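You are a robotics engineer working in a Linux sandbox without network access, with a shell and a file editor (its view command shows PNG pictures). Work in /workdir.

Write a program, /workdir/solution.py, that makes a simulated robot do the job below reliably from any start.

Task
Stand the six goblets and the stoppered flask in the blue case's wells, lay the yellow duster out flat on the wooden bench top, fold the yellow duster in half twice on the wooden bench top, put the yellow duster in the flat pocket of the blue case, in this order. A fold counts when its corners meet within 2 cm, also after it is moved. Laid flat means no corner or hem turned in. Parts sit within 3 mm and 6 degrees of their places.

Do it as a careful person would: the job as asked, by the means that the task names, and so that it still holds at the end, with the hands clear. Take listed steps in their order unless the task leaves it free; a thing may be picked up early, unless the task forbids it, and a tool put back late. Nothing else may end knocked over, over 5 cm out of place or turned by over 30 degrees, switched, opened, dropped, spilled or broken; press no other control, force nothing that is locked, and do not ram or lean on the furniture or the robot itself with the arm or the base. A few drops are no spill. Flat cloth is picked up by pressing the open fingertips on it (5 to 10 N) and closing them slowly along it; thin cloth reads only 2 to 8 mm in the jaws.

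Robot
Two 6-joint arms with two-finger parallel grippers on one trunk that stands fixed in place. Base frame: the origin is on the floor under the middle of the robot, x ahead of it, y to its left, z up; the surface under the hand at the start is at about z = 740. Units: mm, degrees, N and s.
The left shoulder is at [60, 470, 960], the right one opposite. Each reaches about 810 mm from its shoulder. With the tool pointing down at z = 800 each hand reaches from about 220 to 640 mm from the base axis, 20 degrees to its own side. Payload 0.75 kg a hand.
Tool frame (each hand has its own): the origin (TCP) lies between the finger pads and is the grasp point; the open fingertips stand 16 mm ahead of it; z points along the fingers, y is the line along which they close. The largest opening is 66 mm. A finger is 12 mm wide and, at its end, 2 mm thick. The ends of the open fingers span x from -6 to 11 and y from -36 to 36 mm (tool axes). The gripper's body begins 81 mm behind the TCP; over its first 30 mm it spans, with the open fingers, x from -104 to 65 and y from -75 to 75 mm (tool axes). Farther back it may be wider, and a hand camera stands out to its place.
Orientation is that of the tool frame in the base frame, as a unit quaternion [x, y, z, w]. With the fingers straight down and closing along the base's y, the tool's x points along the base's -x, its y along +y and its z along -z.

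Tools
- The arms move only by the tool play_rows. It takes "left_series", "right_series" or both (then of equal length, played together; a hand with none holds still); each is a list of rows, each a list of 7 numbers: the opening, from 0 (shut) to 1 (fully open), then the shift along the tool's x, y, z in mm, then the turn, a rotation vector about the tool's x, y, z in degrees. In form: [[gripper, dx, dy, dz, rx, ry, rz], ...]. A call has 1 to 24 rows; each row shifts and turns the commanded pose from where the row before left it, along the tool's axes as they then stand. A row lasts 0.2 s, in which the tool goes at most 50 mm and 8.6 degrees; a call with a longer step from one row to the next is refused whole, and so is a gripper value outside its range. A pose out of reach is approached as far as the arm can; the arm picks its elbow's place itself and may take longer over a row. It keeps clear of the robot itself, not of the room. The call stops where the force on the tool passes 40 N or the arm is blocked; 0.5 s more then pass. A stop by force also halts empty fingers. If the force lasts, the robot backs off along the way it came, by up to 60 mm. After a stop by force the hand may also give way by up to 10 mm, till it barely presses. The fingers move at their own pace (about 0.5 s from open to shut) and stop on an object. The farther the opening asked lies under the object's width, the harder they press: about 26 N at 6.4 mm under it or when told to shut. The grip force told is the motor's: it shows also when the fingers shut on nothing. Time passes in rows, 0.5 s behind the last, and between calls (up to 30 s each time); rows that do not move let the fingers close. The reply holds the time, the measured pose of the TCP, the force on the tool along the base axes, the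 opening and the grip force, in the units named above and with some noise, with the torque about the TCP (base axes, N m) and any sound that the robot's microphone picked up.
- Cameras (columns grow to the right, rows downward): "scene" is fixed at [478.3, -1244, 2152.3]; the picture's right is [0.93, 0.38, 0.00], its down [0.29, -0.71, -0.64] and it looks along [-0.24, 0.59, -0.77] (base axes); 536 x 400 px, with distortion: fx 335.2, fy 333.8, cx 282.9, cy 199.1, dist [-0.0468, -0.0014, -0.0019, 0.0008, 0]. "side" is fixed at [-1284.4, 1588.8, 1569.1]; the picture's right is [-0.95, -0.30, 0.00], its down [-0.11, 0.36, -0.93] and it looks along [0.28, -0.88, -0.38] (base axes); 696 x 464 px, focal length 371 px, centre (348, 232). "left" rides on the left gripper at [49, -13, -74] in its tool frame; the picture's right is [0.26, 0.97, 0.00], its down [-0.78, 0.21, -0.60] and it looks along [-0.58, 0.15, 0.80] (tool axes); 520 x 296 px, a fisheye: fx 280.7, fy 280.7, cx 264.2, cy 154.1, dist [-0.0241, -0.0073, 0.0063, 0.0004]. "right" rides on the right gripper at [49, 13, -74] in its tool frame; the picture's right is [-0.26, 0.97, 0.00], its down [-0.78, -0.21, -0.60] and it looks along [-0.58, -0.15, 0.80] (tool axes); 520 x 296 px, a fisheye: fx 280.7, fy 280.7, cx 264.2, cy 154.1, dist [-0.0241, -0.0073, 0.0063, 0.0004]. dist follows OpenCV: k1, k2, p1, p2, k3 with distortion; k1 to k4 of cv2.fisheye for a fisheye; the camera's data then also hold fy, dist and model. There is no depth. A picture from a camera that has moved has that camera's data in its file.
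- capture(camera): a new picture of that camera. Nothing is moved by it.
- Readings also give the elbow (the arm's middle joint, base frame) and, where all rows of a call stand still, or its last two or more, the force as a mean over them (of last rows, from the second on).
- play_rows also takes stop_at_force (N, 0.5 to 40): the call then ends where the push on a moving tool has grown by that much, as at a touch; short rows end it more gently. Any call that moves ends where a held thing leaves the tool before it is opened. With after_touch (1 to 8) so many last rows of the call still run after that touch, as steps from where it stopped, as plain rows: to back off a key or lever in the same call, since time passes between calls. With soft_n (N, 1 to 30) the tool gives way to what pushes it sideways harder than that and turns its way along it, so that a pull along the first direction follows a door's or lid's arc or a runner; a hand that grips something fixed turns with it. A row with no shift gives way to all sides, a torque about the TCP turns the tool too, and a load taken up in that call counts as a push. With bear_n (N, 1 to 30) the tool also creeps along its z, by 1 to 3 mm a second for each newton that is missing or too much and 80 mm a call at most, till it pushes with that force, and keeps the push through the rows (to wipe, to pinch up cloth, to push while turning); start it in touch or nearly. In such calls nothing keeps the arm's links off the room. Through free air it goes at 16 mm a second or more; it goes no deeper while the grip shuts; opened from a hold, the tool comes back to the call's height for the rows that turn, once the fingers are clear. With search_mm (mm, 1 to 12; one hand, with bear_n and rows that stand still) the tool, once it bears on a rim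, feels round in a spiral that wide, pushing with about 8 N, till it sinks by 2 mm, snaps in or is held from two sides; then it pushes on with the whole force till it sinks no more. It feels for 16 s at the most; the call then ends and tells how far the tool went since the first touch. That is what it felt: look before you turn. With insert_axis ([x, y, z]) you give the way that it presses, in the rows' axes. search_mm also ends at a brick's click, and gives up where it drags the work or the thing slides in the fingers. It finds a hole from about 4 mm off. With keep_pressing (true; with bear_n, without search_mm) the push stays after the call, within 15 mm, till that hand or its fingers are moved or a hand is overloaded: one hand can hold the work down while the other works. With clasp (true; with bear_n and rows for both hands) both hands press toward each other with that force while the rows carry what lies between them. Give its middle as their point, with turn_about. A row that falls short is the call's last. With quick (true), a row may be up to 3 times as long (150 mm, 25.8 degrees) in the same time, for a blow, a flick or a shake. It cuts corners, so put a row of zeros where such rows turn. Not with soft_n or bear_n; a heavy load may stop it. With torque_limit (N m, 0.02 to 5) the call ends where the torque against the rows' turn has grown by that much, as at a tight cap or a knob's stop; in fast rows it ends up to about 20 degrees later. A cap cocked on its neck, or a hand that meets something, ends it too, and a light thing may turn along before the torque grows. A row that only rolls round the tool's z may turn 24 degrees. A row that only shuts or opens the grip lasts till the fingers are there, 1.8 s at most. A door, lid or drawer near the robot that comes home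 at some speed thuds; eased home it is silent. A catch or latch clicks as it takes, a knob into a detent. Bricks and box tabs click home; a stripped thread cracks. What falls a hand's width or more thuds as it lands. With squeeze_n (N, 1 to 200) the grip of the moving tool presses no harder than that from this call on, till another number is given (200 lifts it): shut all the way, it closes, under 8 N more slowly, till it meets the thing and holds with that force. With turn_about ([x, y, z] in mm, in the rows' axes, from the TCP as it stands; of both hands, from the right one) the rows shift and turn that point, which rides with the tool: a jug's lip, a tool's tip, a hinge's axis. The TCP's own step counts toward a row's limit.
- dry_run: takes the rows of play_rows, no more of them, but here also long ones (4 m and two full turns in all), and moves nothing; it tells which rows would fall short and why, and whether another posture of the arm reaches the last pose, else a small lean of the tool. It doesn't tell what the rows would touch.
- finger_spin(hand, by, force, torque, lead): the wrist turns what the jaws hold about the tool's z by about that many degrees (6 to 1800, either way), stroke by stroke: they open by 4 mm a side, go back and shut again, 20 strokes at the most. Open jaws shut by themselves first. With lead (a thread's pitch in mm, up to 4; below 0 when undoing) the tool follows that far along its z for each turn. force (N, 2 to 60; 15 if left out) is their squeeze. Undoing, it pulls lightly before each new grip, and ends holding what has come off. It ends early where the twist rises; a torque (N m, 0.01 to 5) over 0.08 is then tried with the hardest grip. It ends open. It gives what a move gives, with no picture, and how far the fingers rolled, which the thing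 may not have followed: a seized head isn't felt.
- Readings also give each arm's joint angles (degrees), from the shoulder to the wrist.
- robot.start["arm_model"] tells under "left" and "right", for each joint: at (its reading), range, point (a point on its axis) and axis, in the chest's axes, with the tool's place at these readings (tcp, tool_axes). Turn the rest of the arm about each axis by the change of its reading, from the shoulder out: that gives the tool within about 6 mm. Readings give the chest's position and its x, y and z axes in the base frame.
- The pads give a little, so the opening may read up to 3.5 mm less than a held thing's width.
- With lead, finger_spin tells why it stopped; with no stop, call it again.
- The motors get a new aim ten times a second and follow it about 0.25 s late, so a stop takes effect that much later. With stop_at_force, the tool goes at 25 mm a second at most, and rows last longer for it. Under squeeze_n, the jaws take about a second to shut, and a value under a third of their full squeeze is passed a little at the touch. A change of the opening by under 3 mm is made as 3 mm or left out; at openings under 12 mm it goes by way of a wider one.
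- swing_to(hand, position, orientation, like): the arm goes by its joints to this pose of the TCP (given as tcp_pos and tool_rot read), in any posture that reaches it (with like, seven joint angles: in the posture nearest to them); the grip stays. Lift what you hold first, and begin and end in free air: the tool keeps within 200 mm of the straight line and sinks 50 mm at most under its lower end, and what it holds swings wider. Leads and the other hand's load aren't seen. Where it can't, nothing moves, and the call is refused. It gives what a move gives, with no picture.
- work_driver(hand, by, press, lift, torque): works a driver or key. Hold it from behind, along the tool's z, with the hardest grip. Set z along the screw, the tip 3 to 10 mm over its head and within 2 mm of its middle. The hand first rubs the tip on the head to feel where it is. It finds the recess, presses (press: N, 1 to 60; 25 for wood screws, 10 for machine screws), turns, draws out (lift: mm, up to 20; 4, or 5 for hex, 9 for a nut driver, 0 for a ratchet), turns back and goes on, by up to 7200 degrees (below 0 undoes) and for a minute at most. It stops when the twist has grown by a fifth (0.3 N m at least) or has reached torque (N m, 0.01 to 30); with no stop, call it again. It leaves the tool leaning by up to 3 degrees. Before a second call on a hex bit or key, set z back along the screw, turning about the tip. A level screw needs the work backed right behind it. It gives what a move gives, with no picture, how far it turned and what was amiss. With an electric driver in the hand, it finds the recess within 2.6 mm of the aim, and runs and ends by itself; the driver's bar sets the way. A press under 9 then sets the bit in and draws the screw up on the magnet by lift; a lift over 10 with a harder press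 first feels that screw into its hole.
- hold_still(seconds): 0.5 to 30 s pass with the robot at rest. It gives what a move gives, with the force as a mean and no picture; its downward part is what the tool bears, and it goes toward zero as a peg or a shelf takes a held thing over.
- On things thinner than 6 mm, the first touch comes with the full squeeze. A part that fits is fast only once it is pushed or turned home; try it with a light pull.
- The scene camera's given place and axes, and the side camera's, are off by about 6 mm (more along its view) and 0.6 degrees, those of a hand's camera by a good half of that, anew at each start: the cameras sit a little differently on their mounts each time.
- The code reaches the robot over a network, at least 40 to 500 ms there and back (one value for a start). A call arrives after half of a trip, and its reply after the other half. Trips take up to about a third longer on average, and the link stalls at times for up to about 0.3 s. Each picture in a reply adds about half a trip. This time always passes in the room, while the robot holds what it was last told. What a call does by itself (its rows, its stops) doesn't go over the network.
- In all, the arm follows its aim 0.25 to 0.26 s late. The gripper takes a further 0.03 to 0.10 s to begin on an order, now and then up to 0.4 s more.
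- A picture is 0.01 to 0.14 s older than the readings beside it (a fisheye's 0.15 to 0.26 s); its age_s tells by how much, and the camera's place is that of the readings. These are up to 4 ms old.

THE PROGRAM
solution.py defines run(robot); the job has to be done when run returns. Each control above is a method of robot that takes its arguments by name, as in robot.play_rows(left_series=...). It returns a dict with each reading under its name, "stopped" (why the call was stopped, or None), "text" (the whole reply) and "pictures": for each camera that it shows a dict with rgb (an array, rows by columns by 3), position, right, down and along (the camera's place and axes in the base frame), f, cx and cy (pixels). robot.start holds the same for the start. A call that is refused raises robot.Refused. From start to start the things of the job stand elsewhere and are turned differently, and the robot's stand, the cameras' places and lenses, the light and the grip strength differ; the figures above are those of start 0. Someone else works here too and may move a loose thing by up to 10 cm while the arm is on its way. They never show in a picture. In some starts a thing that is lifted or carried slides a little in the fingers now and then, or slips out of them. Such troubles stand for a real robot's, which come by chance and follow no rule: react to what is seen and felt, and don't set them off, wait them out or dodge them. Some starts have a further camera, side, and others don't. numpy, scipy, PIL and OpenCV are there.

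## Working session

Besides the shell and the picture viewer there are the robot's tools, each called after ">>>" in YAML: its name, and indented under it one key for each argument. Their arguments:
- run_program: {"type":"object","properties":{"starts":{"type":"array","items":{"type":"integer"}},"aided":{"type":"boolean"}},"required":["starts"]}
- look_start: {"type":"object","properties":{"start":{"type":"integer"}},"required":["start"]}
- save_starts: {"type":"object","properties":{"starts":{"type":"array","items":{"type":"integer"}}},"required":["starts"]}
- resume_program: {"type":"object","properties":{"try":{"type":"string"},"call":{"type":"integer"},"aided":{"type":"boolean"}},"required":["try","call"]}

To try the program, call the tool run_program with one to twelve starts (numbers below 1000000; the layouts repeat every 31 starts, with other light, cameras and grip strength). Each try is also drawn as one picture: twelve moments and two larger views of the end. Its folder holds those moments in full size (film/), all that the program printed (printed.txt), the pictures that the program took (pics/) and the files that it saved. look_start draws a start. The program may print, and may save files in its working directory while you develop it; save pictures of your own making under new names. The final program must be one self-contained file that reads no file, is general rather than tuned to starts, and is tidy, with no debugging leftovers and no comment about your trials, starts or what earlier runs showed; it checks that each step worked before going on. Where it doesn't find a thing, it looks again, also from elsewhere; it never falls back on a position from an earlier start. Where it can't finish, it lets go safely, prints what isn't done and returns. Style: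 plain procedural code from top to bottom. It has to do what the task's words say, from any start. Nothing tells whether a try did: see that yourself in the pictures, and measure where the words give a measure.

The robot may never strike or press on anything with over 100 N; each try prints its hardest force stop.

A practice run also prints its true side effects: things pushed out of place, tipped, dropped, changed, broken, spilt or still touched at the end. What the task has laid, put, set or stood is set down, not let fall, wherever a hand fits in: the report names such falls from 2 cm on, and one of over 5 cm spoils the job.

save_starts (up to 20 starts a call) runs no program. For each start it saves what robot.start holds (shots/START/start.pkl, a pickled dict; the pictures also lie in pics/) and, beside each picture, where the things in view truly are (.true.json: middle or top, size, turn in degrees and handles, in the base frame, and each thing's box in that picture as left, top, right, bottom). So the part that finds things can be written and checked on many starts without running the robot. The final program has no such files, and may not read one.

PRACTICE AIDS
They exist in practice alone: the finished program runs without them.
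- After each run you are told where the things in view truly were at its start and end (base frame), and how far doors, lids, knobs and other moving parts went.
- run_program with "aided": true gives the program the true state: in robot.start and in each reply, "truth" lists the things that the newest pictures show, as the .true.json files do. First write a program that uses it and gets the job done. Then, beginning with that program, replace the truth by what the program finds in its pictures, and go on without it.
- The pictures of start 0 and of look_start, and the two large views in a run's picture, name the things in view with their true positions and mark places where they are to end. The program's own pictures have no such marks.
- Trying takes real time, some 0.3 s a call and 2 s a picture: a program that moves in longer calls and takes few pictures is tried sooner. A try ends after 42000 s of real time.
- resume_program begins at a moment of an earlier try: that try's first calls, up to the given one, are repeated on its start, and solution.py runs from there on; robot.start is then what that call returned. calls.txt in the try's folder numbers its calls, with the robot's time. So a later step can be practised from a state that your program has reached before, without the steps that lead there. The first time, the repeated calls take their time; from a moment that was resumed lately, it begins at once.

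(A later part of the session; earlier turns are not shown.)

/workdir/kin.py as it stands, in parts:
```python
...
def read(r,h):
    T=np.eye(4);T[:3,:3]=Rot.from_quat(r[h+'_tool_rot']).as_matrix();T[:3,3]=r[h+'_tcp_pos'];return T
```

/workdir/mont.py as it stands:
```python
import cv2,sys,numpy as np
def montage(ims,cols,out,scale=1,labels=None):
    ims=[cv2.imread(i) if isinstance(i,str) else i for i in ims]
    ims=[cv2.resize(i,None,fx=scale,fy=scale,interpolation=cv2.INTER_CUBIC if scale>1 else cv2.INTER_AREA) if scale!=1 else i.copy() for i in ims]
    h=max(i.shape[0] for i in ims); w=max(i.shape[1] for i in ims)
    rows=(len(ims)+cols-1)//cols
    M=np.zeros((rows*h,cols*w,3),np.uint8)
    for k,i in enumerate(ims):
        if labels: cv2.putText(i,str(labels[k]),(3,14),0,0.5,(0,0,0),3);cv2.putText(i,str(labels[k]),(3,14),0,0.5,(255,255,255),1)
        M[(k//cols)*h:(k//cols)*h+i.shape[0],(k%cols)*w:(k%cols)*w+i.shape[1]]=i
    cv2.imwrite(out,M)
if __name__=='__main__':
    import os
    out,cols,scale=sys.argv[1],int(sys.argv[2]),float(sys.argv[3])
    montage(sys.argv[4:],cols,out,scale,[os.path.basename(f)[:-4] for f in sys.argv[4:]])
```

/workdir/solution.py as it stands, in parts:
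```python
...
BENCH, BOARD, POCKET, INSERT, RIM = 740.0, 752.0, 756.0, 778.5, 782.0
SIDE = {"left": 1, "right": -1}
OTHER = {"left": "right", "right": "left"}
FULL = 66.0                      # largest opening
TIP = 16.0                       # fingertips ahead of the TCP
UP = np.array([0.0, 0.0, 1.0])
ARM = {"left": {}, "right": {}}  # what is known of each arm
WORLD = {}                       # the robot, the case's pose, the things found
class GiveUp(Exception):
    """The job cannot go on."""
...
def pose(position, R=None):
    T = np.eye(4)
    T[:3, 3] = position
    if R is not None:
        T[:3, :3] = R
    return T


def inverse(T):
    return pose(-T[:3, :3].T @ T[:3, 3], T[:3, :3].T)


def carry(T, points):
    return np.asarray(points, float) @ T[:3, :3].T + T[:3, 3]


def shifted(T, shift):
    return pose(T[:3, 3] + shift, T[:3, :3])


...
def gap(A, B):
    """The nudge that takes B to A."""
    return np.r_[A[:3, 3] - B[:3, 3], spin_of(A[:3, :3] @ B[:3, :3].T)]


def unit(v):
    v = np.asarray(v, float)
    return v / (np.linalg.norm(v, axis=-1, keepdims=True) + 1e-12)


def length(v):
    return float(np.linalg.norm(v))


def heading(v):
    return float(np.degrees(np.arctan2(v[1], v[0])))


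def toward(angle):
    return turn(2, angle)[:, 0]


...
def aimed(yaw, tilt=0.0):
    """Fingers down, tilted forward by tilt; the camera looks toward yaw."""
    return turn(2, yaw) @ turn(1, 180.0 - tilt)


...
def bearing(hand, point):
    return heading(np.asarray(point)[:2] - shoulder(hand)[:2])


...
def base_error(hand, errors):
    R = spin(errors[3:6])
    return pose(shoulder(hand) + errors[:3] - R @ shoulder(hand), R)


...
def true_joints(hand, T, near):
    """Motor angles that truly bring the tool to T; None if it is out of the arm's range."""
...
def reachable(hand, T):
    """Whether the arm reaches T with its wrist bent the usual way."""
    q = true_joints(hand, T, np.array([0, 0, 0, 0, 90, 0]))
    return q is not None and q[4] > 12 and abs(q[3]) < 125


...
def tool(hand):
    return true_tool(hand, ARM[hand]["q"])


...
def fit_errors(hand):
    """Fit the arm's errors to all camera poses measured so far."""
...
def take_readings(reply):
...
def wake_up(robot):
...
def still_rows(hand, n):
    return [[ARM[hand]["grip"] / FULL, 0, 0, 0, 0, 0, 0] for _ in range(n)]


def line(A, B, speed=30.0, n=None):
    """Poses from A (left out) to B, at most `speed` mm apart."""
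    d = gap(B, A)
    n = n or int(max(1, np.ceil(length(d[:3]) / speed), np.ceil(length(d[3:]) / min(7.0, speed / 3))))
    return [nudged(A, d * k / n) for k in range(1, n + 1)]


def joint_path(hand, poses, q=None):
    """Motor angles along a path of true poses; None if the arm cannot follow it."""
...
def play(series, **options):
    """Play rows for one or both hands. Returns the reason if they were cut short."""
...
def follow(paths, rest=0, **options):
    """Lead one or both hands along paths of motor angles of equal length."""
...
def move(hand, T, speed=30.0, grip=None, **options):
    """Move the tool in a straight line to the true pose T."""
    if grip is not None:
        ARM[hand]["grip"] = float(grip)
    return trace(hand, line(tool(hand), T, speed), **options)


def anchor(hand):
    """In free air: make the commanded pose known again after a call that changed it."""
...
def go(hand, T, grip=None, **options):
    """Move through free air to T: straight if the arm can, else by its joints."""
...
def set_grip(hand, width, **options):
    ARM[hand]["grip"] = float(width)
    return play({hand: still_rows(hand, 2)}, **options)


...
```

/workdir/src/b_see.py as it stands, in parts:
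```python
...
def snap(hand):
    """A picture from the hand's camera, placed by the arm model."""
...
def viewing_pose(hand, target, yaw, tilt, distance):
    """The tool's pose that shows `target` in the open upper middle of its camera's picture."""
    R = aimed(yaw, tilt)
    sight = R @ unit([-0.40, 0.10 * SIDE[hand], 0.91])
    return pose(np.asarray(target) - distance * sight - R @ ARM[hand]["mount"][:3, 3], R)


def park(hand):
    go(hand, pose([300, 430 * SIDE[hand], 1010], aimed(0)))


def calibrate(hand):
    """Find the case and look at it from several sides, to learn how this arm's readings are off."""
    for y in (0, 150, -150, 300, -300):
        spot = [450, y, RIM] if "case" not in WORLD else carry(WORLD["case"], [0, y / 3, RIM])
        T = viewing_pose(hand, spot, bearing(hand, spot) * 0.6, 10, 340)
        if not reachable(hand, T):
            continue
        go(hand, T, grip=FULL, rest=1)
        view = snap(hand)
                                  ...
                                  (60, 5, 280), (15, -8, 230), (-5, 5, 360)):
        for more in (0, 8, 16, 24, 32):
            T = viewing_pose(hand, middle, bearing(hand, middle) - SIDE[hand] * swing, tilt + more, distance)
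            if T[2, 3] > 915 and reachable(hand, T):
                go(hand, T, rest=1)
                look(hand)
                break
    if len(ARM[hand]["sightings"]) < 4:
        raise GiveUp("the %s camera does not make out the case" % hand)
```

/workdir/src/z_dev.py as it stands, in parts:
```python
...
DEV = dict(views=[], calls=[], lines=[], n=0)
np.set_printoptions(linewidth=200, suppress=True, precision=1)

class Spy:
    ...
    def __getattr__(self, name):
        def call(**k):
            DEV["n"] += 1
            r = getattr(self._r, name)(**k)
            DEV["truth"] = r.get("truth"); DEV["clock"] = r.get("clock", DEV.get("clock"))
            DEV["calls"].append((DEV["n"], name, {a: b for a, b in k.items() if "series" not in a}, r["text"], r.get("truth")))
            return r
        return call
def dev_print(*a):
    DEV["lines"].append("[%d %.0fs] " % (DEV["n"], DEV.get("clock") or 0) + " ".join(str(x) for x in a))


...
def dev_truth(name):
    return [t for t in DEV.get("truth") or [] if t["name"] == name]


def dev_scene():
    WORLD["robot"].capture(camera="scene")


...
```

View /workdir/v/a.png

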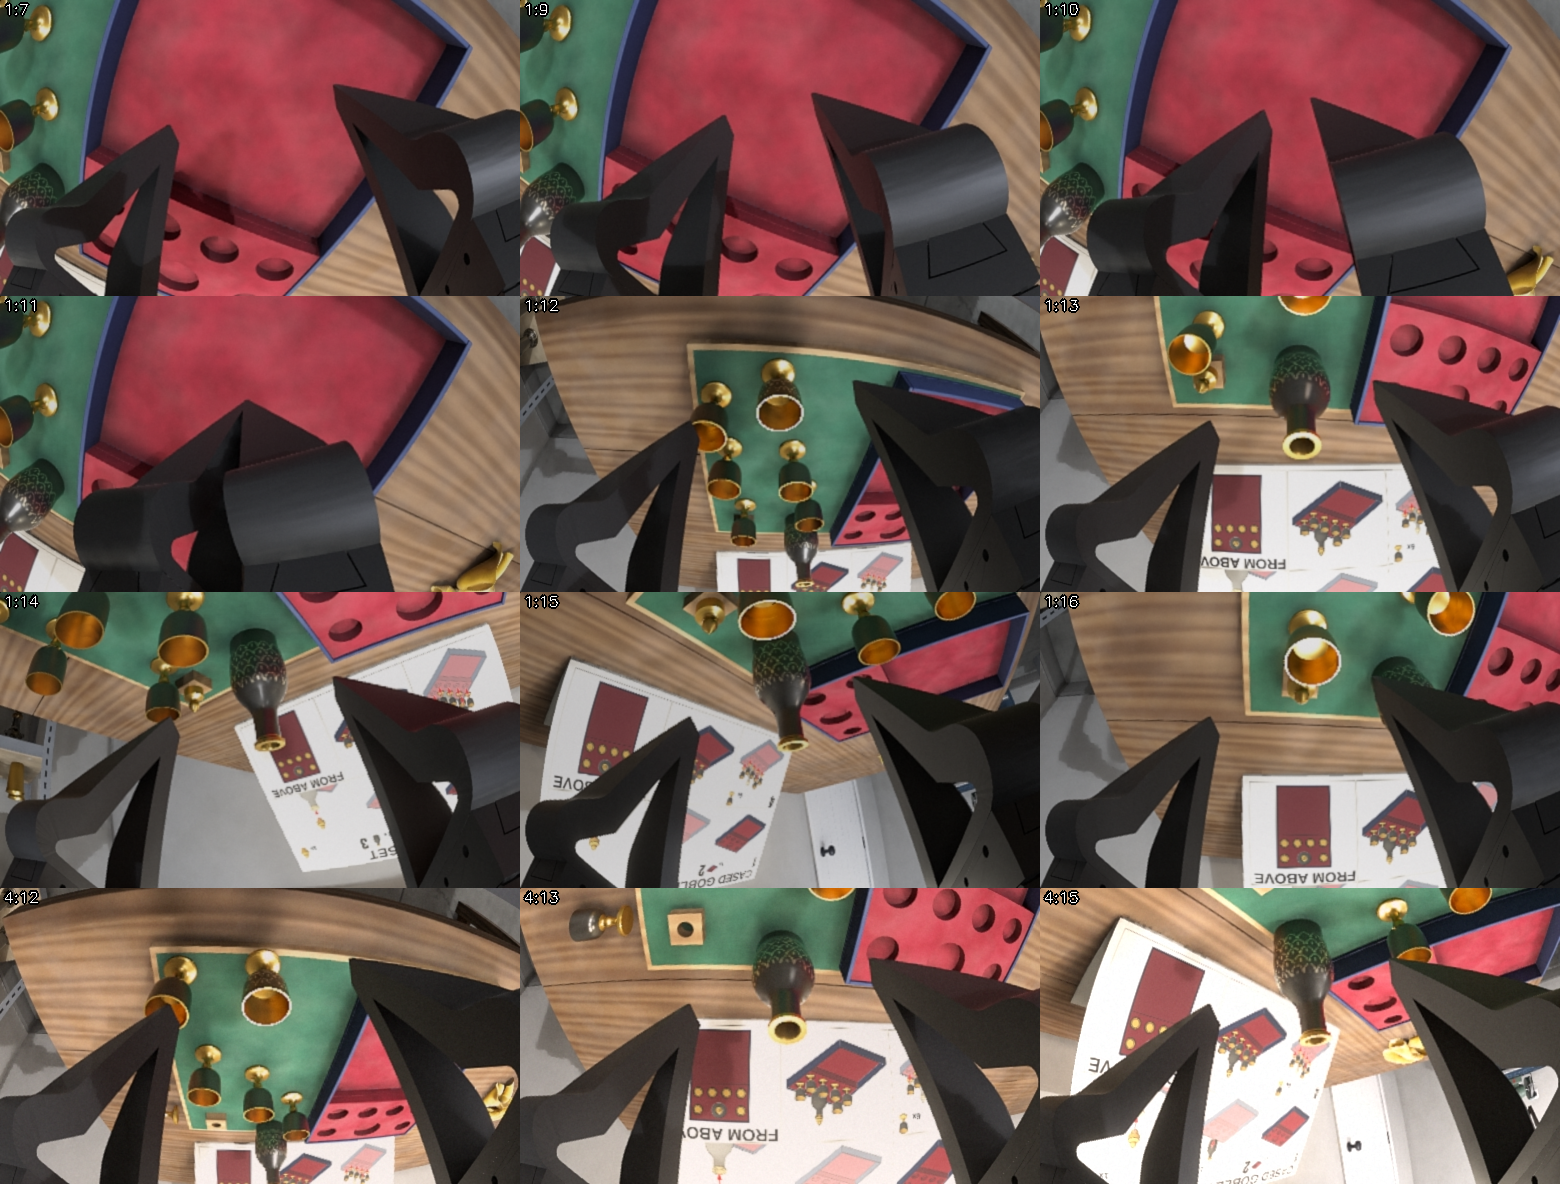

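```bash
cd /workdir && python3 -c "
import json,glob
import numpy as np
for s in range(0,31):
    for f in sorted(glob.glob(f'shots/{s}/pics/*.true.json')+glob.glob(f'shots/{s}/*.true.json')):
        d=json.load(open(f))
        th=d if isinstance(d,list) else d.get('things',d)
        x=[t for t in th if 'duster' in t['name']]
        if x:
            t=x[0]
            if s<2: print(t)
            c=t.get('own_corners')
            print(s,t.get('centre'),t.get('size'),c); break
" | cut -c1-600; ls runs/007_start5 runs/007_start5/film runs/007_start5/pics | head -60
```

```text
{'name': 'yellow duster', 'centre': [487.0, 283.0, 756.0], 'corners': [[419.0, 335.0, 764.0], [460.0, 209.0, 745.0], [578.0, 273.0, 745.0], [607.0, 349.0, 741.0]], 'top_z': 792.0, 'own_corners': [[417.0, 275.0, 741.0], [419.0, 335.0, 764.0], [610.0, 336.0, 741.0], [460.0, 209.0, 745.0]], 'lies_open': 0.25, 'box': [284, 93, 381, 207]}
0 [487.0, 283.0, 756.0] None [[417.0, 275.0, 741.0], [419.0, 335.0, 764.0], [610.0, 336.0, 741.0], [460.0, 209.0, 745.0]]
{'name': 'yellow duster', 'centre': [497.0, 329.0, 756.0], 'corners': [[410.0, 284.0, 750.0], [507.0, 237.0, 747.0], [596.0, 411.0, 761.0], [497.0, 406.0, 750.0]], 'top_z': 798.0, 'own_corners': [[417.0, 279.0, 741.0], [420.0, 354.0, 750.0], [600.0, 387.0, 741.0], [507.0, 237.0, 747.0]], 'lies_open': 0.28, 'box': [269, 31, 398, 170]}
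1 [497.0, 329.0, 756.0] None [[417.0, 279.0, 741.0], [420.0, 354.0, 750.0], [600.0, 387.0, 741.0], [507.0, 237.0, 747.0]]
2 [533.0, 387.0, 755.0] None [[471.0, 319.0, 741.0], [438.0, 377.0, 758.0], [609.0, 474.0, 741.0], [569.0, 309.0, 748.0]]
3 [518.0, 335.0, 757.0] None [[425.0, 293.0, 741.0], [437.0, 372.0, 741.0], [604.0, 340.0, 741.0], [515.0, 242.0, 741.0]]
4 [582.0, 328.0, 755.0] None [[500.0, 244.0, 751.0], [493.0, 325.0, 741.0], [648.0, 371.0, 741.0], [619.0, 240.0, 741.0]]
5 [470.0, 350.0, 756.0] None [[368.0, 333.0, 741.0], [398.0, 370.0, 766.0], [571.0, 409.0, 741.0], [481.0, 261.0, 741.0]]
6 [561.0, 275.0, 756.0] None [[465.0, 251.0, 741.0], [500.0, 303.0, 767.0], [662.0, 293.0, 741.0], [559.0, 191.0, 741.0]]
7 [554.0, 333.0, 758.0] None [[448.0, 322.0, 741.0], [501.0, 378.0, 746.0], [657.0, 340.0, 741.0], [588.0, 249.0, 741.0]]
8 [564.0, 308.0, 757.0] None [[491.0, 228.0, 741.0], [487.0, 311.0, 756.0], [638.0, 367.0, 741.0], [566.0, 220.0, 742.0]]
9 [578.0, 420.0, 755.0] None [[518.0, 352.0, 741.0], [495.0, 411.0, 768.0], [646.0, 511.0, 741.0], [614.0, 341.0, 752.0]]
10 [537.0, 264.0, 760.0] None [[469.0, 244.0, 741.0], [479.0, 316.0, 743.0], [641.0, 262.0, 741.0], [564.0, 185.0, 741.0]]
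11 [557.0, 317.0, 754.0] None [[506.0, 251.0, 741.0], [473.0, 311.0, 758.0], [634.0, 384.0, 741.0], [582.0, 237.0, 741.0]]
12 [559.0, 341.0, 758.0] None [[478.0, 286.0, 741.0], [483.0, 362.0, 757.0], [650.0, 388.0, 741.0], [559.0, 255.0, 746.0]]
13 [555.0, 274.0, 757.0] None [[447.0, 268.0, 741.0], [501.0, 313.0, 769.0], [649.0, 287.0, 741.0], [554.0, 190.0, 741.0]]
14 [581.0, 344.0, 757.0] None [[504.0, 335.0, 741.0], [515.0, 412.0, 741.0], [668.0, 326.0, 741.0], [557.0, 255.0, 741.0]]
15 [502.0, 283.0, 756.0] None [[403.0, 269.0, 741.0], [422.0, 329.0, 762.0], [608.0, 297.0, 741.0], [502.0, 189.0, 745.0]]
16 [492.0, 280.0, 758.0] None [[404.0, 207.0, 741.0], [416.0, 283.0, 751.0], [588.0, 340.0, 741.0], [541.0, 210.0, 741.0]]
17 [562.0, 282.0, 757.0] None [[493.0, 233.0, 741.0], [484.0, 312.0, 741.0], [657.0, 304.0, 741.0], [585.0, 189.0, 741.0]]
18 [559.0, 329.0, 756.0] None [[504.0, 268.0, 741.0], [489.0, 330.0, 764.0], [647.0, 434.0, 744.0], [627.0, 276.0, 741.0]]
19 [553.0, 290.0, 758.0] None [[478.0, 210.0, 741.0], [478.0, 306.0, 748.0], [635.0, 355.0, 741.0], [568.0, 200.0, 741.0]]
20 [505.0, 269.0, 759.0] None [[437.0, 207.0, 741.0], [421.0, 284.0, 757.0], [589.0, 306.0, 742.0], [516.0, 193.0, 741.0]]
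21 [498.0, 394.0, 755.0] None [[390.0, 423.0, 741.0], [434.0, 452.0, 762.0], [612.0, 403.0, 741.0], [463.0, 330.0, 744.0]]
22 [566.0, 228.0, 757.0] None [[506.0, 159.0, 741.0], [489.0, 231.0, 760.0], [641.0, 290.0, 741.0], [592.0, 130.0, 747.0]]
23 [575.0, 370.0, 756.0] None [[528.0, 309.0, 741.0], [482.0, 365.0, 745.0], [655.0, 431.0, 741.0], [628.0, 291.0, 741.0]]
24 [486.0, 386.0, 758.0] None [[388.0, 339.0, 746.0], [429.0, 398.0, 771.0], [577.0, 476.0, 741.0], [550.0, 327.0, 746.0]]
25 [594.0, 249.0, 756.0] None [[493.0, 237.0, 741.0], [541.0, 292.0, 756.0], [694.0, 274.0, 741.0], [602.0, 157.0, 741.0]]
26 [520.0, 326.0, 756.0] None [[429.0, 315.0, 741.0], [457.0, 380.0, 765.0], [614.0, 312.0, 741.0], [488.0, 237.0, 747.0]]
27 [547.0, 369.0, 756.0] None [[466.0, 304.0, 741.0], [466.0, 388.0, 741.0], [642.0, 410.0, 741.0], [573.0, 276.0, 741.0]]
28 [489.0, 257.0, 757.0] None [[417.0, 198.0, 741.0], [403.0, 275.0, 756.0], [581.0, 302.0, 741.0], [513.0, 178.0, 741.0]]
29 [576.0, 250.0, 758.0] None [[505.0, 234.0, 741.0], [520.0, 301.0, 759.0], [687.0, 251.0, 741.0], [605.0, 169.0, 741.0]]
30 [552.0, 335.0, 758.0] None [[452.0, 302.0, 741.0], [488.0, 370.0, 752.0], [649.0, 367.0, 741.0], [576.0, 250.0, 741.0]]
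runs/007_start5:
calls.txt
film
film.png
log.pkl
pics
printed.txt
solution.py

runs/007_start5/film:
00_0s.png
01_6s.png
02_12s.png
03_21s.png
04_23s.png
05_26s.png
06_26s.png
07_29s.png
08_37s.png
09_37s.png
10_42s.png
11_43s.png

runs/007_start5/pics:
000_left.json
000_left.png
000_right.json
000_right.png
000_scene.json
000_scene.png
000_side.json
000_side.png
003_left.json
003_left.png
006_left.json
006_left.png
011_left.json
011_left.png
014_left.json
014_left.png
016_left.json
016_left.png
017_scene.json
017_scene.png
019_left.json
019_left.png
020_scene.json
020_scene.png
022_left.json
022_left.png
023_scene.json
023_scene.png
025_right.json
025_right.png
029_right.json
029_right.png
030_scene.json
030_scene.png
033_left.json
033_left.png
```

```bash
cd /workdir && python3 mont.py v/a.png 3 1 runs/007_start5/pics/0{03,06,11,14,16,19,25,29,33}_*.png runs/007_start5/pics/0{20,23,30}_scene.png
```

```text
(no output)
```

View /workdir/v/a.png

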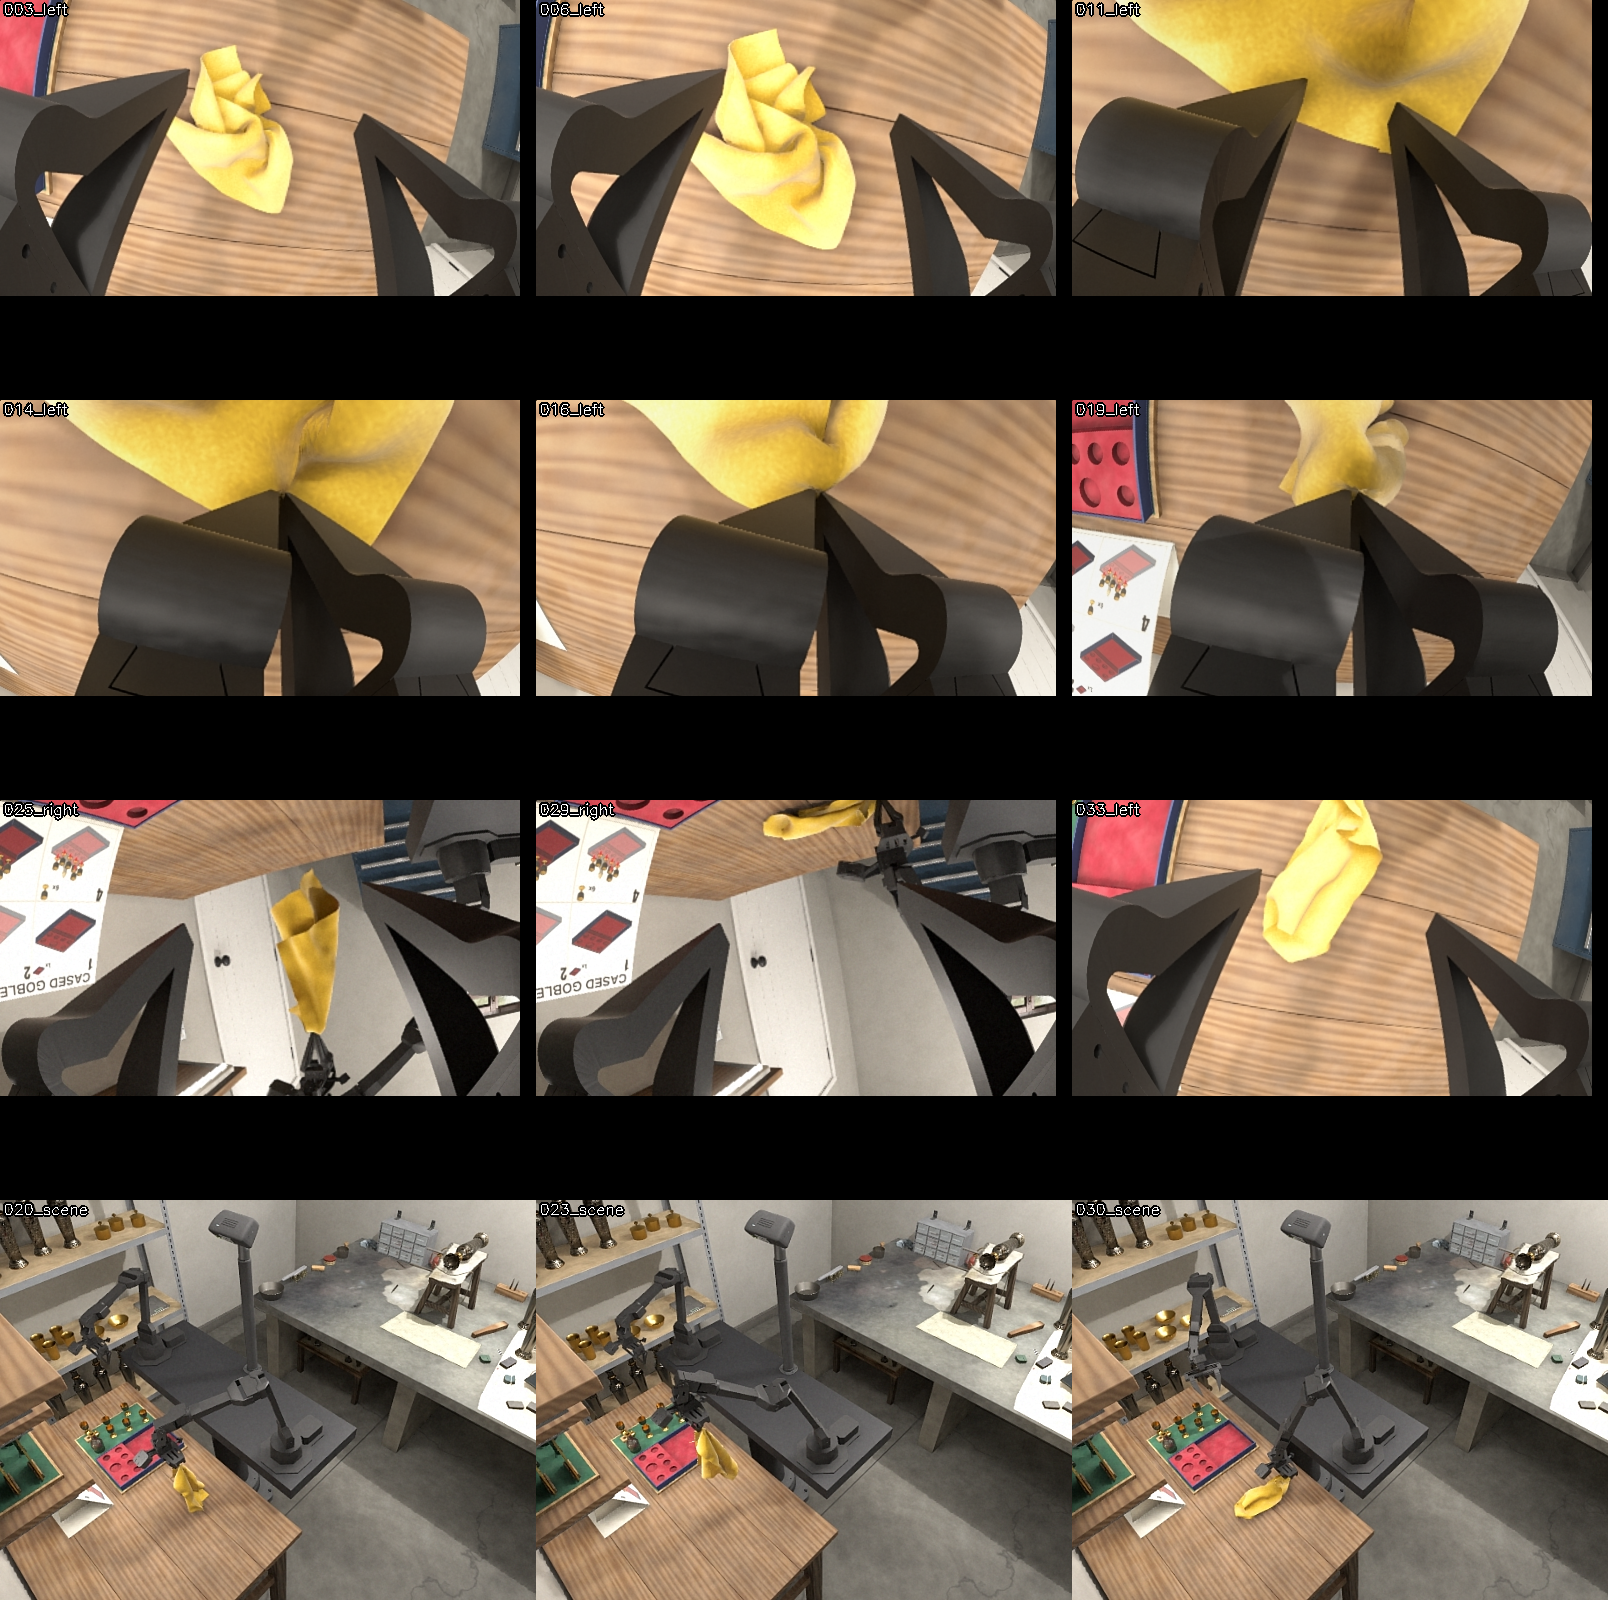

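```bash
cd /workdir
python3 - <<'EOF'
s=open('src/z_dev.py').read()
s=s.replace('''def dev_scene():''','''def dev_map():
    """truth frame -> program frame"""
    return WORLD["case"] @ pose(-WORLD["true_case"])


def dev_cloth():
    t = dev_truth("yellow duster")
    if not t:
        dev_scene(); t = dev_truth("yellow duster")
    if not t:
        return None
    return carry(dev_map(), t[0]["own_corners"])


def dev_report(tag):
    t = dev_truth("yellow duster")
    if t:
        c = dev_cloth()
        dev_print(tag, "open", t[0]["lies_open"], "top", t[0]["top_z"], "corners", c.round().tolist(),
                  "sides", [round(length(c[i] - c[(i + 1) % 4])) for i in range(4)], {k: v for k, v in t[0].items() if k not in ("name", "centre", "corners", "top_z", "own_corners", "lies_open", "box")})


def dev_mark(name):
    dev_print("MARK", name, "call", DEV["n"])
    pickle.dump((DEV["n"], ARM, {k: v for k, v in WORLD.items() if k not in ("robot", "views")}), open("mark_%s.pkl" % name, "wb"))


def dev_resume(robot):
    if not RESUME:
        return False
    import base64
    DEV["n"], arm, world = pickle.loads(base64.b64decode(RESUME))
    for h in ARM: ARM[h].update(arm[h])
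    WORLD.update(world); WORLD["robot"] = robot
    if "left_tcp_pos" in robot.start: take_readings(robot.start)
    return True


def dev_scene():''')
s=s.replace('''DEV["truth"] = r.get("truth"); DEV["clock"]''','''DEV["truth"] = r.get("truth")
            for t in dev_truth("blue presentation case"): WORLD.setdefault("true_case", np.r_[t["centre"][:2], 0])
            DEV["clock"]''')
s=s.replace('''np.set_printoptions''','''RESUME = None
np.set_printoptions''')
open('src/z_dev.py','w').write(s)

s=open('src/b_see.py').read()
s=s.replace('''def calibrate(hand):''','''def recentre(hand):
    """Move the case, and all seen by it, so that this arm's base stands where it is told."""
    arm = ARM[hand]
    level = np.array([1, 1, 0, 0, 0, 0]) * arm["errors"][:6]
    level[5] = arm["errors"][5] - SIDE[hand] * arm["errors"][6]
    back = inverse(base_error(hand, level))
    WORLD["case"] = back @ WORLD["case"]
    arm["sightings"] = [(q, back @ T, weight) for q, T, weight in arm["sightings"]]
    arm["errors"][[0, 1, 5, 6]] = 0
    fit_errors(hand)


def calibrate(hand):''')
s=s.replace('''        raise GiveUp("the %s camera does not make out the case" % hand)
''','''        raise GiveUp("the %s camera does not make out the case" % hand)
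    if not ARM[OTHER[hand]]["sightings"]:
        recentre(hand)
''')
open('src/b_see.py','w').write(s)
EOF
cat > build.sh <<'EOF'
#!/bin/bash
# build.sh TESTFILE [MARK.pkl] : development build
cd /workdir; cat src/[a-s]_*.py src/z_dev.py src/$1.py > solution.py
if [ -n "$2" ]; then echo "RESUME = '$(base64 -w0 $2)'" >> solution.py; python3 -c "import pickle;print('call',pickle.load(open('$2','rb'))[0])"; fi
python3 -c "import solution"
EOF
cat > src/t_cloth1.py <<'EOF'


def hand_at(hand, tip, yaw, tilt=0.0):
    """Pose with the fingertips at tip; tilts more if needed."""
    for t in np.arange(tilt, 91, 2.0):
        R = aimed(yaw, t)
        T = pose(np.asarray(tip, float) - TIP * R[:, 2], R)
        if reachable(hand, T) and reachable(hand, shifted(T, 8 * toward(bearing(hand, tip)))):
            return T
    raise GiveUp("unreachable %s %s" % (hand, tip))


def pinch(hand, point, yaw, opening=26, tilt=0.0, force=7):
    T = hand_at(hand, [point[0], point[1], BENCH + 4], yaw, tilt)
    go(hand, shifted(T, [0, 0, 60]), grip=opening)
    move(hand, T, speed=12, rest=1)
    down = (T[:3, :3].T @ -UP).tolist()
    dev_print("pinch", hand, "at", gap(tool(hand), T).round(1), "tilt", round(np.degrees(np.arccos(-T[2, 2]))))
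    play({hand: still_rows(hand, 8)}, bear_n=force, insert_axis=down)
    dev_print(" down", gap(tool(hand), T).round(1), ARM[hand]["force"], DEV["calls"][-1][3][-200:])
    snap(hand)
    play({hand: [[w / FULL, 0, 0, 0, 0, 0, 0] for w in np.linspace(opening, 0, 9)[1:]] + [[0] * 7] * 2}, bear_n=force, insert_axis=down)
    ARM[hand]["grip"] = 0.0
    dev_print(" shut", gap(tool(hand), T).round(1), ARM[hand]["force"], "width", ARM[hand]["width"])
    snap(hand)
    move(hand, shifted(tool(hand), [0, 0, 25]), speed=12)
    dev_print(" lifted", gap(tool(hand), T).round(1), "width", ARM[hand]["width"])
    anchor(hand)
    return ARM[hand]["width"]


def tip_of(hand):
    return carry(tool(hand), [0, 0, TIP])


def both(goals, speed=20.0, **options):
    n = max(len(line(tool(h), T, speed)) for h, T in goals.items())
    paths = {h: joint_path(h, line(tool(h), T, n=n)) for h, T in goals.items()}
    for h in paths:
        if paths[h] is None:
            paths[h] = [ARM[h]["q"] + (true_joints(h, goals[h], ARM[h]["q"]) - ARM[h]["q"]) * k / n for k in range(1, n + 1)]
    return follow(paths, **options)


def overview(spot, d=330):
    go("left", viewing_pose("left", spot, bearing("left", spot), -5, d), grip=FULL, rest=2)
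    v = snap("left"); v["tag"] = "over"
    return v


def main(robot):
    if not dev_resume(robot):
        wake_up(robot)
        park("left"); calibrate("right"); park("right"); calibrate("left")
        for h in ARM: dev_print(h, ARM[h]["errors"].round(2))
        dev_print("case", WORLD["case"][:2, 3], heading(WORLD["case"][:, 0]), WORLD["true_case"])
        overview([500, 330, BENCH]); anchor("left")
        dev_mark("cal")
    y0 = WORLD["case"][1, 3] + 107 + 35
    c = dev_cloth(); dev_report("start")
    mid = c.mean(0)
    d = unit((mid - c[3]) * [1, 1, 0])
    pinch("left", c[3] + 22 * d, heading(d) - 180 * (heading(d) > 30))
    T = tool("left")
    move("left", shifted(T, np.array([310, y0 + 15, BENCH + 8]) - tip_of("left") + [0, 0, 25]), speed=20)
    move("left", shifted(tool("left"), [0, 0, -25]), speed=20)
    set_grip("left", 30); move("left", shifted(tool("left"), [0, 0, 80]))
    overview([400, y0 + 100, BENCH]); dev_report("dragged"); c = dev_cloth()
    park("left")
    d = unit((c.mean(0) - c[3]) * [1, 1, 0])
    pinch("right", c[3] + 22 * d, 60)
    d = unit((c.mean(0) - c[2]) * [1, 1, 0])
    pinch("left", c[2] + 22 * d, -45)
    dev_mark("two")
    span = 205
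    def at(x, z, tl=0):
        return {"right": hand_at("right", [x, y0 + 15, z], 55, tl), "left": hand_at("left", [x, y0 + 15 + span, z], -45, tl)}
    both(at(400, 1030, 20), rest=4); dev_scene(); snap("left"); snap("right"); dev_report("hanging")
    dev_print([ARM[h]["width"] for h in ARM])
    both(at(530, 1010, 20))
    for x, z in ((520, 960), (420, 860), (330, 770), (295, 746)):
        both(at(x, z, 10), speed=15)
    dev_scene(); snap("left"); snap("right"); dev_report("laid")
    for h in ARM: ARM[h]["grip"] = 26
    play({h: still_rows(h, 3) for h in ARM})
    both({h: shifted(tool(h), [0, 0, 60]) for h in ARM})
    park("right")
    overview([400, y0 + 125, BENCH], 400); dev_report("released"); dev_scene()
    anchor("left"); dev_mark("flat")
EOF
./build.sh t_cloth1
```

```text
(no output)
```

>>> run_program:
  starts: [5,17]
  aided: true

```text
start 5: the program ran to its end; ended at 123 s after 81 calls; force stops 0; side effects: none; picture: runs/009_start5/film.png
truly, at the start (base frame, mm): small goblet middle [320.0, -175.0, 782.0], turned -90.0 degrees; small goblet middle [544.0, -304.0, 782.0], turned 91.0 degrees; small goblet middle [402.0, -183.0, 782.0], turned 148.0 degrees; small goblet middle [356.0, -273.0, 782.0], turned -117.0 degrees; small goblet middle [473.0, -201.0, 782.0], turned 78.0 degrees; small goblet middle [460.0, -260.0, 782.0], turned -90.0 degrees; engraved flask middle [555.0, -175.0, 805.0], turned -90.0 degrees; flask stopper middle [523.0, -251.0, 771.0], turned -90.0 degrees; yellow duster middle [470.0, 350.0, 756.0], its own corners [[368.0, 333.0, 741.0], [398.0, 370.0, 766.0], [571.0, 409.0, 741.0], [481.0, 261.0, 741.0]], 28% lying open; wooden bench top top [630.0, 110.0, 740.0], turned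 90.0 degrees; flat pocket of the blue case top [385.0, -17.0, 756.0], turned 90.0 degrees; goblet set board middle [445.0, -110.0, 753.0], turned -90.0 degrees; blue presentation case middle [445.0, -17.0, 767.0], turned -90.0 degrees
truly, at the end (base frame, mm): small goblet middle [320.0, -175.0, 782.0], turned -90.0 degrees; small goblet middle [544.0, -304.0, 782.0], turned 91.0 degrees; small goblet middle [402.0, -183.0, 782.0], turned 148.0 degrees; small goblet middle [356.0, -273.0, 782.0], turned -117.0 degrees; small goblet middle [473.0, -201.0, 782.0], turned 78.0 degrees; small goblet middle [460.0, -260.0, 782.0], turned -90.0 degrees; engraved flask middle [555.0, -175.0, 805.0], turned -90.0 degrees; flask stopper middle [523.0, -251.0, 771.0], turned -90.0 degrees; yellow duster middle [421.0, 157.0, 752.0], its own corners [[530.0, 140.0, 741.0], [412.0, 198.0, 741.0], [441.0, 129.0, 741.0], [323.0, 85.0, 779.0]], 31% lying open; wooden bench top top [630.0, 110.0, 740.0], turned 90.0 degrees; flat pocket of the blue case top [385.0, -17.0, 756.0], turned 90.0 degrees; blue presentation case middle [445.0, -17.0, 767.0], turned -90.0 degrees; goblet set board middle [445.0, -110.0, 753.0], turned -90.0 degrees

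start 17: the program ran to its end; ended at 63 s after 43 calls; force stops 0; side effects: none; picture: runs/009_start17/film.png
truly, at the start (base frame, mm): small goblet middle [320.0, -225.0, 782.0], turned -90.0 degrees; small goblet middle [311.0, -358.0, 782.0], turned 180.0 degrees; small goblet middle [404.0, -243.0, 782.0], turned 144.0 degrees; small goblet middle [371.0, -340.0, 782.0], turned -104.0 degrees; small goblet middle [487.0, -251.0, 782.0], turned 25.0 degrees; small goblet middle [484.0, -310.0, 782.0], turned -179.0 degrees; engraved flask middle [554.0, -250.0, 805.0], turned 174.0 degrees; flask stopper middle [531.0, -328.0, 771.0], turned 126.0 degrees; yellow duster middle [562.0, 282.0, 757.0], its own corners [[493.0, 233.0, 741.0], [484.0, 312.0, 741.0], [657.0, 304.0, 741.0], [585.0, 189.0, 741.0]], 29% lying open; wooden bench top top [630.0, 60.0, 740.0], turned 90.0 degrees; flat pocket of the blue case top [385.0, -67.0, 756.0], turned 90.0 degrees; goblet set board middle [445.0, -160.0, 753.0], turned -90.0 degrees; blue presentation case middle [445.0, -67.0, 767.0], turned -90.0 degrees
truly, at the end (base frame, mm): small goblet middle [320.0, -225.0, 782.0], turned -90.0 degrees; small goblet middle [311.0, -358.0, 782.0], turned 180.0 degrees; small goblet middle [404.0, -243.0, 782.0], turned 144.0 degrees; small goblet middle [371.0, -340.0, 782.0], turned -104.0 degrees; small goblet middle [487.0, -251.0, 782.0], turned 25.0 degrees; small goblet middle [484.0, -310.0, 782.0], turned -179.0 degrees; engraved flask middle [554.0, -250.0, 805.0], turned 174.0 degrees; flask stopper middle [531.0, -328.0, 771.0], turned 126.0 degrees; yellow duster middle [564.0, 281.0, 755.0], its own corners [[493.0, 233.0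, 741.0], [484.0, 312.0, 741.0], [658.0, 304.0, 741.0], [592.0, 187.0, 741.0]], 30% lying open; wooden bench top top [630.0, 60.0, 740.0], turned 90.0 degrees; flat pocket of the blue case top [385.0, -67.0, 756.0], turned 90.0 degrees; goblet set board middle [445.0, -160.0, 753.0], turned -90.0 degrees
Traceback (most recent call last):
  File "solution.py", line 796, in run
    main(Spy(robot))
    ~~~~^^^^^^^^^^^^
  File "solution.py", line 871, in main
    pinch("right", c[3] + 22 * d, 60)
    ~~~~~^^^^^^^^^^^^^^^^^^^^^^^^^^^^
  File "solution.py", line 814, in pinch
    T = hand_at(hand, [point[0], point[1], BENCH + 4], yaw, tilt)
  File "solution.py", line 810, in hand_at
    raise GiveUp("unreachable %s %s" % (hand, tip))
<run_path>.GiveUp: unreachable right [np.float64(579.9654374442449), np.float64(213.30890950057164), 744.0]
```

```bash
cd /workdir; cut -c1-420 runs/009_start5/log.txt | grep -v "view "; echo; cut -c1-420 runs/009_start17/log.txt | grep -v "view " | head -20; ls runs/009_start5/pics | grep png | tr '\n' ' '
```

```text
[30 41s] left [-11.1  -2.9   1.7   0.1  -0.1  -0.1   0.3   0.4  -0.3  -2.5  -0.7  -1.1   0.   -0.   -0.1   0.   -1.7  -2.3  -0.   -0.   -0.5   0.1]
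[30 41s] right [ 2.1 -1.2 -0.5  0.1  0.1  0.   0.2  0.2 -0.1  0.6  0.5 -3.7 -0.  -0.  -0.   0.1  1.3 -2.5  0.6  0.1 -0.1  0. ]
[30 41s] case [442.4 -14.3] 0.35560135950188093 [445. -17.   0.]
[32 44s] MARK cal call 32
[32 44s] start open 0.28 top 793.0 corners [[363.0, 335.0, 741.0], [393.0, 372.0, 766.0], [566.0, 412.0, 741.0], [477.0, 264.0, 741.0]] sides [54, 179, 173, 134] {}
[34 49s] pinch left at [ 0.8 -0.3 -0.7  0.1 -0.   0. ] tilt 0
[35 51s]  down [ 1.5 -0.7 -1.7 -0.2 -0.3  0.1] [-3.   1.8 10.2]  [3.1, -481.0, 1260.0]
left joints allow a turn about the tool's z of: [120.0, -220.0]
chest position: [-0.3, -0.1, 960.1]
chest axes: [[1.0, 0.0, 0.0002], [0.0, 1.0, 0.0001], [-0.0002, -0.0001, 1.0]]
[37 55s]  shut [ 2.  -1.9 -1.8 -0.1 -0.5 -0. ] [-3.6  2.1 10.2] width 2.0
[39 56s]  lifted [ 3.5 -2.4 23.  -0.3 -0.6  0. ] width 2.0
[46 66s] dragged open 0.45 top 785.0 corners [[362.0, 359.0, 741.0], [409.0, 362.0, 763.0], [520.0, 162.0, 741.0], [327.0, 131.0, 741.0]] sides [52, 229, 196, 231] {}
[49 74s] pinch right at [ 0.7  2.3  1.7  0.4  0.1 -0.3] tilt 30
[50 76s]  down [ 2.3  6.1  1.3  1.4 -0.3 -0.2] [ -5.3 -12.    9.7] 75.9, -198.1, 1038.9]
right joints allow a turn about the tool's z of: [160.0, -190.0]
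chest position: [-0.2, -0.1, 960.1]
chest axes: [[1.0, 0.0, 0.0001], [0.0, 1.0, 0.0001], [-0.0001, -0.0001, 1.0]]
[52 80s]  shut [ 2.6  9.1  1.5  1.8 -0.5 -0.2] [-4.9 -9.9 10.6] width 1.6
[54 82s]  lifted [ 1.6  6.3 19.4  1.3 -0.5 -0.2] width 1.6
[57 88s] pinch left at [ 0.3  0.7  0.1  0.1  0.  -0.1] tilt 0
[58 90s]  down [ 3.  -1.  -2.1 -0.3 -0.6 -0.1] [-10.5   6.9   9.3] lbow: [173.9, -201.1, 1051.1]
left joints allow a turn about the tool's z of: [160.0, -180.0]
chest position: [-0.2, -0.0, 960.1]
chest axes: [[1.0, 0.0, 0.0002], [0.0, 1.0, 0.0], [-0.0002, 0.0, 1.0]]
[60 93s]  shut [ 3.3 -6.3 -2.5 -0.7 -1.1 -0.6] [-6.3  3.6 10.1] width 0.0
[62 95s]  lifted [ 4.1 -4.4 21.3 -0.5 -1.3 -0.6] width 0.0
[63 96s] MARK two call 63
[67 101s] hanging open 0.14 top 1031.0 corners [[386.0, 107.0, 754.0], [428.0, 207.0, 741.0], [334.0, 129.0, 854.0], [411.0, 105.0, 970.0]] sides [109, 167, 141, 217] {}
[67 101s] [0.0, 1.6]
[75 112s] laid open 0.31 top 778.0 corners [[526.0, 143.0, 741.0], [408.0, 200.0, 741.0], [439.0, 131.0, 742.0], [312.0, 86.0, 773.0]] sides [131, 76, 138, 224] {}
[80 122s] released open 0.31 top 779.0 corners [[526.0, 143.0, 741.0], [408.0, 200.0, 741.0], [438.0, 132.0, 741.0], [320.0, 87.0, 779.0]] sides [131, 75, 132, 218] {}
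[81 122s] MARK flat call 81
[81 122s] real time 230

[26 31s] left [-4.7  3.4  0.2 -0.1  0.1  0.2 -1.4 -0.5 -0.   4.   0.3  2.4  0.  -0.   0.1  0.   0.3 -1.  -0.5 -0.  -0.1 -0. ]
[26 31s] right [ 1.5 -1.4 -0.7 -0.2  0.3  0.   0.2  0.2 -0.4  1.6 -1.1 -2.1 -0.  -0.   0.  -0.1 -1.9  1.   3.1  0.2 -0.  -0.1]
[26 31s] case [445.8 -62. ] 0.649330429155169 [445. -67.   0.]
[28 34s] MARK cal call 28
[28 34s] start open 0.29 top 792.0 corners [[490.0, 239.0, 741.0], [480.0, 317.0, 741.0], [654.0, 311.0, 741.0], [583.0, 196.0, 741.0]] sides [80, 173, 136, 102] {}
[30 38s] pinch left at [-0.   0.   1.9 -0.1  0.1 -0. ] tilt 0
[31 40s]  down [ 0.1  0.1  1.8  0.   0.  -0. ] [-1.1  0.8 11.1] _elbow: [3.7, -479.1, 1261.0]
left joints allow a turn about the tool's z of: [130.0, -210.0]
chest position: [-0.2, -0.2, 959.9]
chest axes: [[1.0, 0.0, 0.0003], [0.0, 1.0, 0.0], [-0.0003, 0.0, 1.0]]
[33 49s]  shut [ 2.  -1.5  1.9 -0.3 -0.6  0.3] [-0.2  0.2 10.7] width 0.0
[35 51s]  lifted [ 1.7 -2.2 22.8 -0.4 -0.3 -0.1] width 0.0
[42 60s] dragged open 0.3 top 793.0 corners [[490.0, 239.0, 741.0], [480.0, 317.0, 741.0], [655.0, 311.0, 741.0], [590.0, 194.0, 741.0]] sides [80, 174, 134, 109] {}
[43 62s] Traceback (most recent call last):
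  File "solution.py", line 796, in run
    main(Spy(robot))
    ~~~~^^^^^^^^^^^^
  File "solution.py", line 871, in main
    pinch("right", c[3] + 22 * d, 60)
    ~~~~~^^^^^^^^^^^^^^^^^^^^^^^^^^^^
000_left.png 000_right.png 000_scene.png 000_side.png 006_right.png 008_right.png 010_right.png 013_right.png 015_right.png 018_right.png 020_right.png 024_left.png 027_left.png 029_left.png 032_left.png 034_left.png 037_left.png 039_left.png 044_left.png 047_left.png 057_left.png 063_right.png 066_right.png 073_left.png 076_left.png 081_scene.png 082_left.png 083_right.png 090_scene.png 091_left.png 092_right.png 098_left.png 099_scene.png 
```

```bash
cd /workdir && cat > show.py <<'EOF'
import sys,pickle,numpy as np,cv2
from mont import montage
# show.py OUT cols scale RUN:id,id,... [file.png ...]
ims=[];lab=[]
for a in sys.argv[4:]:
    if a.endswith('.png'): ims.append(cv2.imread(a)); lab.append(a.split('/')[-1]); continue
    run,ids=a.split(':'); V=pickle.load(open(f'runs/{run}/log.pkl','rb'))['views']
    sel=[]
    for p in ids.split(','):
        if '~' in p: x,y=p.split('~'); sel+=list(range(len(V)))[int(x or 0):(int(y) if y else None)]
        elif p.lstrip('-').isdigit(): sel.append(int(p))
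        else: sel+=[v['id'] for v in V if v.get('tag')==p]
    for i in sel: ims.append(V[i].get('shown',V[i]['rgb'])[:,:,::-1].copy()); lab.append(f"{run.split('start')[1]}:{V[i]['id']} c{V[i]['call']} {V[i].get('tag','')}")
montage(ims,int(sys.argv[2]),sys.argv[1],float(sys.argv[3]),lab)
EOF
python3 show.py v/a.png 3 1 009_start5:11~19 009_start17:-4~; sed -n 1,200p runs/009_start5/calls.txt | sed -n 36,45p | cut -c1-250; python3 -c "
import pickle
L=pickle.load(open('runs/009_start5/log.pkl','rb'))
for c in L['calls']:
    if c[0] in (35,37): print(c[3][:900]); print()
"
```

```text
36 51.3 s capture
37 54.7 s play_rows
38 54.9 s capture
39 56.4 s play_rows
40 57.3 s swing_to
41 60.2 s play_rows
42 61.3 s play_rows
43 62.6 s play_rows
44 63.9 s play_rows
45 66.2 s play_rows
clock: 51.1
left_tcp_pos: [478.0, 284.5, 759.1]
left_tool_rot: [0.563, 0.826, -0.018, 0.002]
left_contact_force: [-1.2, 1.1, 9.9]
left_mean force: [-3.02, 1.84, 10.15]
left_torque: [0.1, -0.25, -0.05]
left_grip_width: 25.7
left_finger_force: 0.0
left_joint angles: [23.0, 38.5, 0.0, 93.0, 2.8, 48.6, -47.4]
left_elbow: [274.9, 378.9, 1158.1]
right_tcp_pos: [294.8, -428.9, 1009.8]
right_tool_rot: [0.034, 0.999, -0.007, 0.003]
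right_contact_force: [2.4, 0.6, -1.0]
right_mean force: [1.72, 0.67, -0.94]
right_torque: [0.01, -0.08, 0.0]
right_grip_width: 66.0
right_finger_force: 0.1
right_joint angles: [10.6, -22.1, 0.0, 121.9, -0.8, 80.1, 14.6]
right_elbow: [3.1, -481.0, 1260.0]
left joints allow a turn about the tool's z of: [120.0, -220.0]
chest position: [-0.3, -0.1, 960.1]
chest axes: [[1.0, 0.0, 0.0002], [0.0, 1.0, 0.0001], [-0.0002, -0.0001, 1.0]]

clock: 54.7
left_tcp_pos: [478.5, 283.3, 759.0]
left_tool_rot: [0.564, 0.826, -0.017, 0.003]
left_contact_force: [-3.5, 2.5, 9.2]
left_mean force: [-3.63, 2.11, 10.19]
left_torque: [-0.04, -0.02, 0.03]
left_grip_width: 2.0
left_finger_force: 32.8
left_joint angles: [23.2, 38.6, 0.0, 93.0, 2.6, 48.5, -47.2]
left_elbow: [274.9, 378.0, 1157.2]
right_tcp_pos: [294.8, -429.0, 1010.0]
right_tool_rot: [0.034, 0.999, -0.007, 0.003]
right_contact_force: [0.4, -0.4, 0.3]
right_mean force: [1.78, 0.68, -0.73]
right_torque: [0.01, -0.06, 0.01]
right_grip_width: 66.0
right_finger_force: 0.1
right_joint angles: [10.6, -22.1, 0.0, 121.9, -0.8, 80.1, 14.6]
right_elbow: [3.1, -481.0, 1260.0]
left joints allow a turn about the tool's z of: [120.0, -220.0]
chest position: [-0.2, -0.1, 960.1]
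chest axes: [[1.0, 0.0, 0.0001], [0.0, 1.0, 0.0001], [-0.0001, -0.0001, 1.0]]
```

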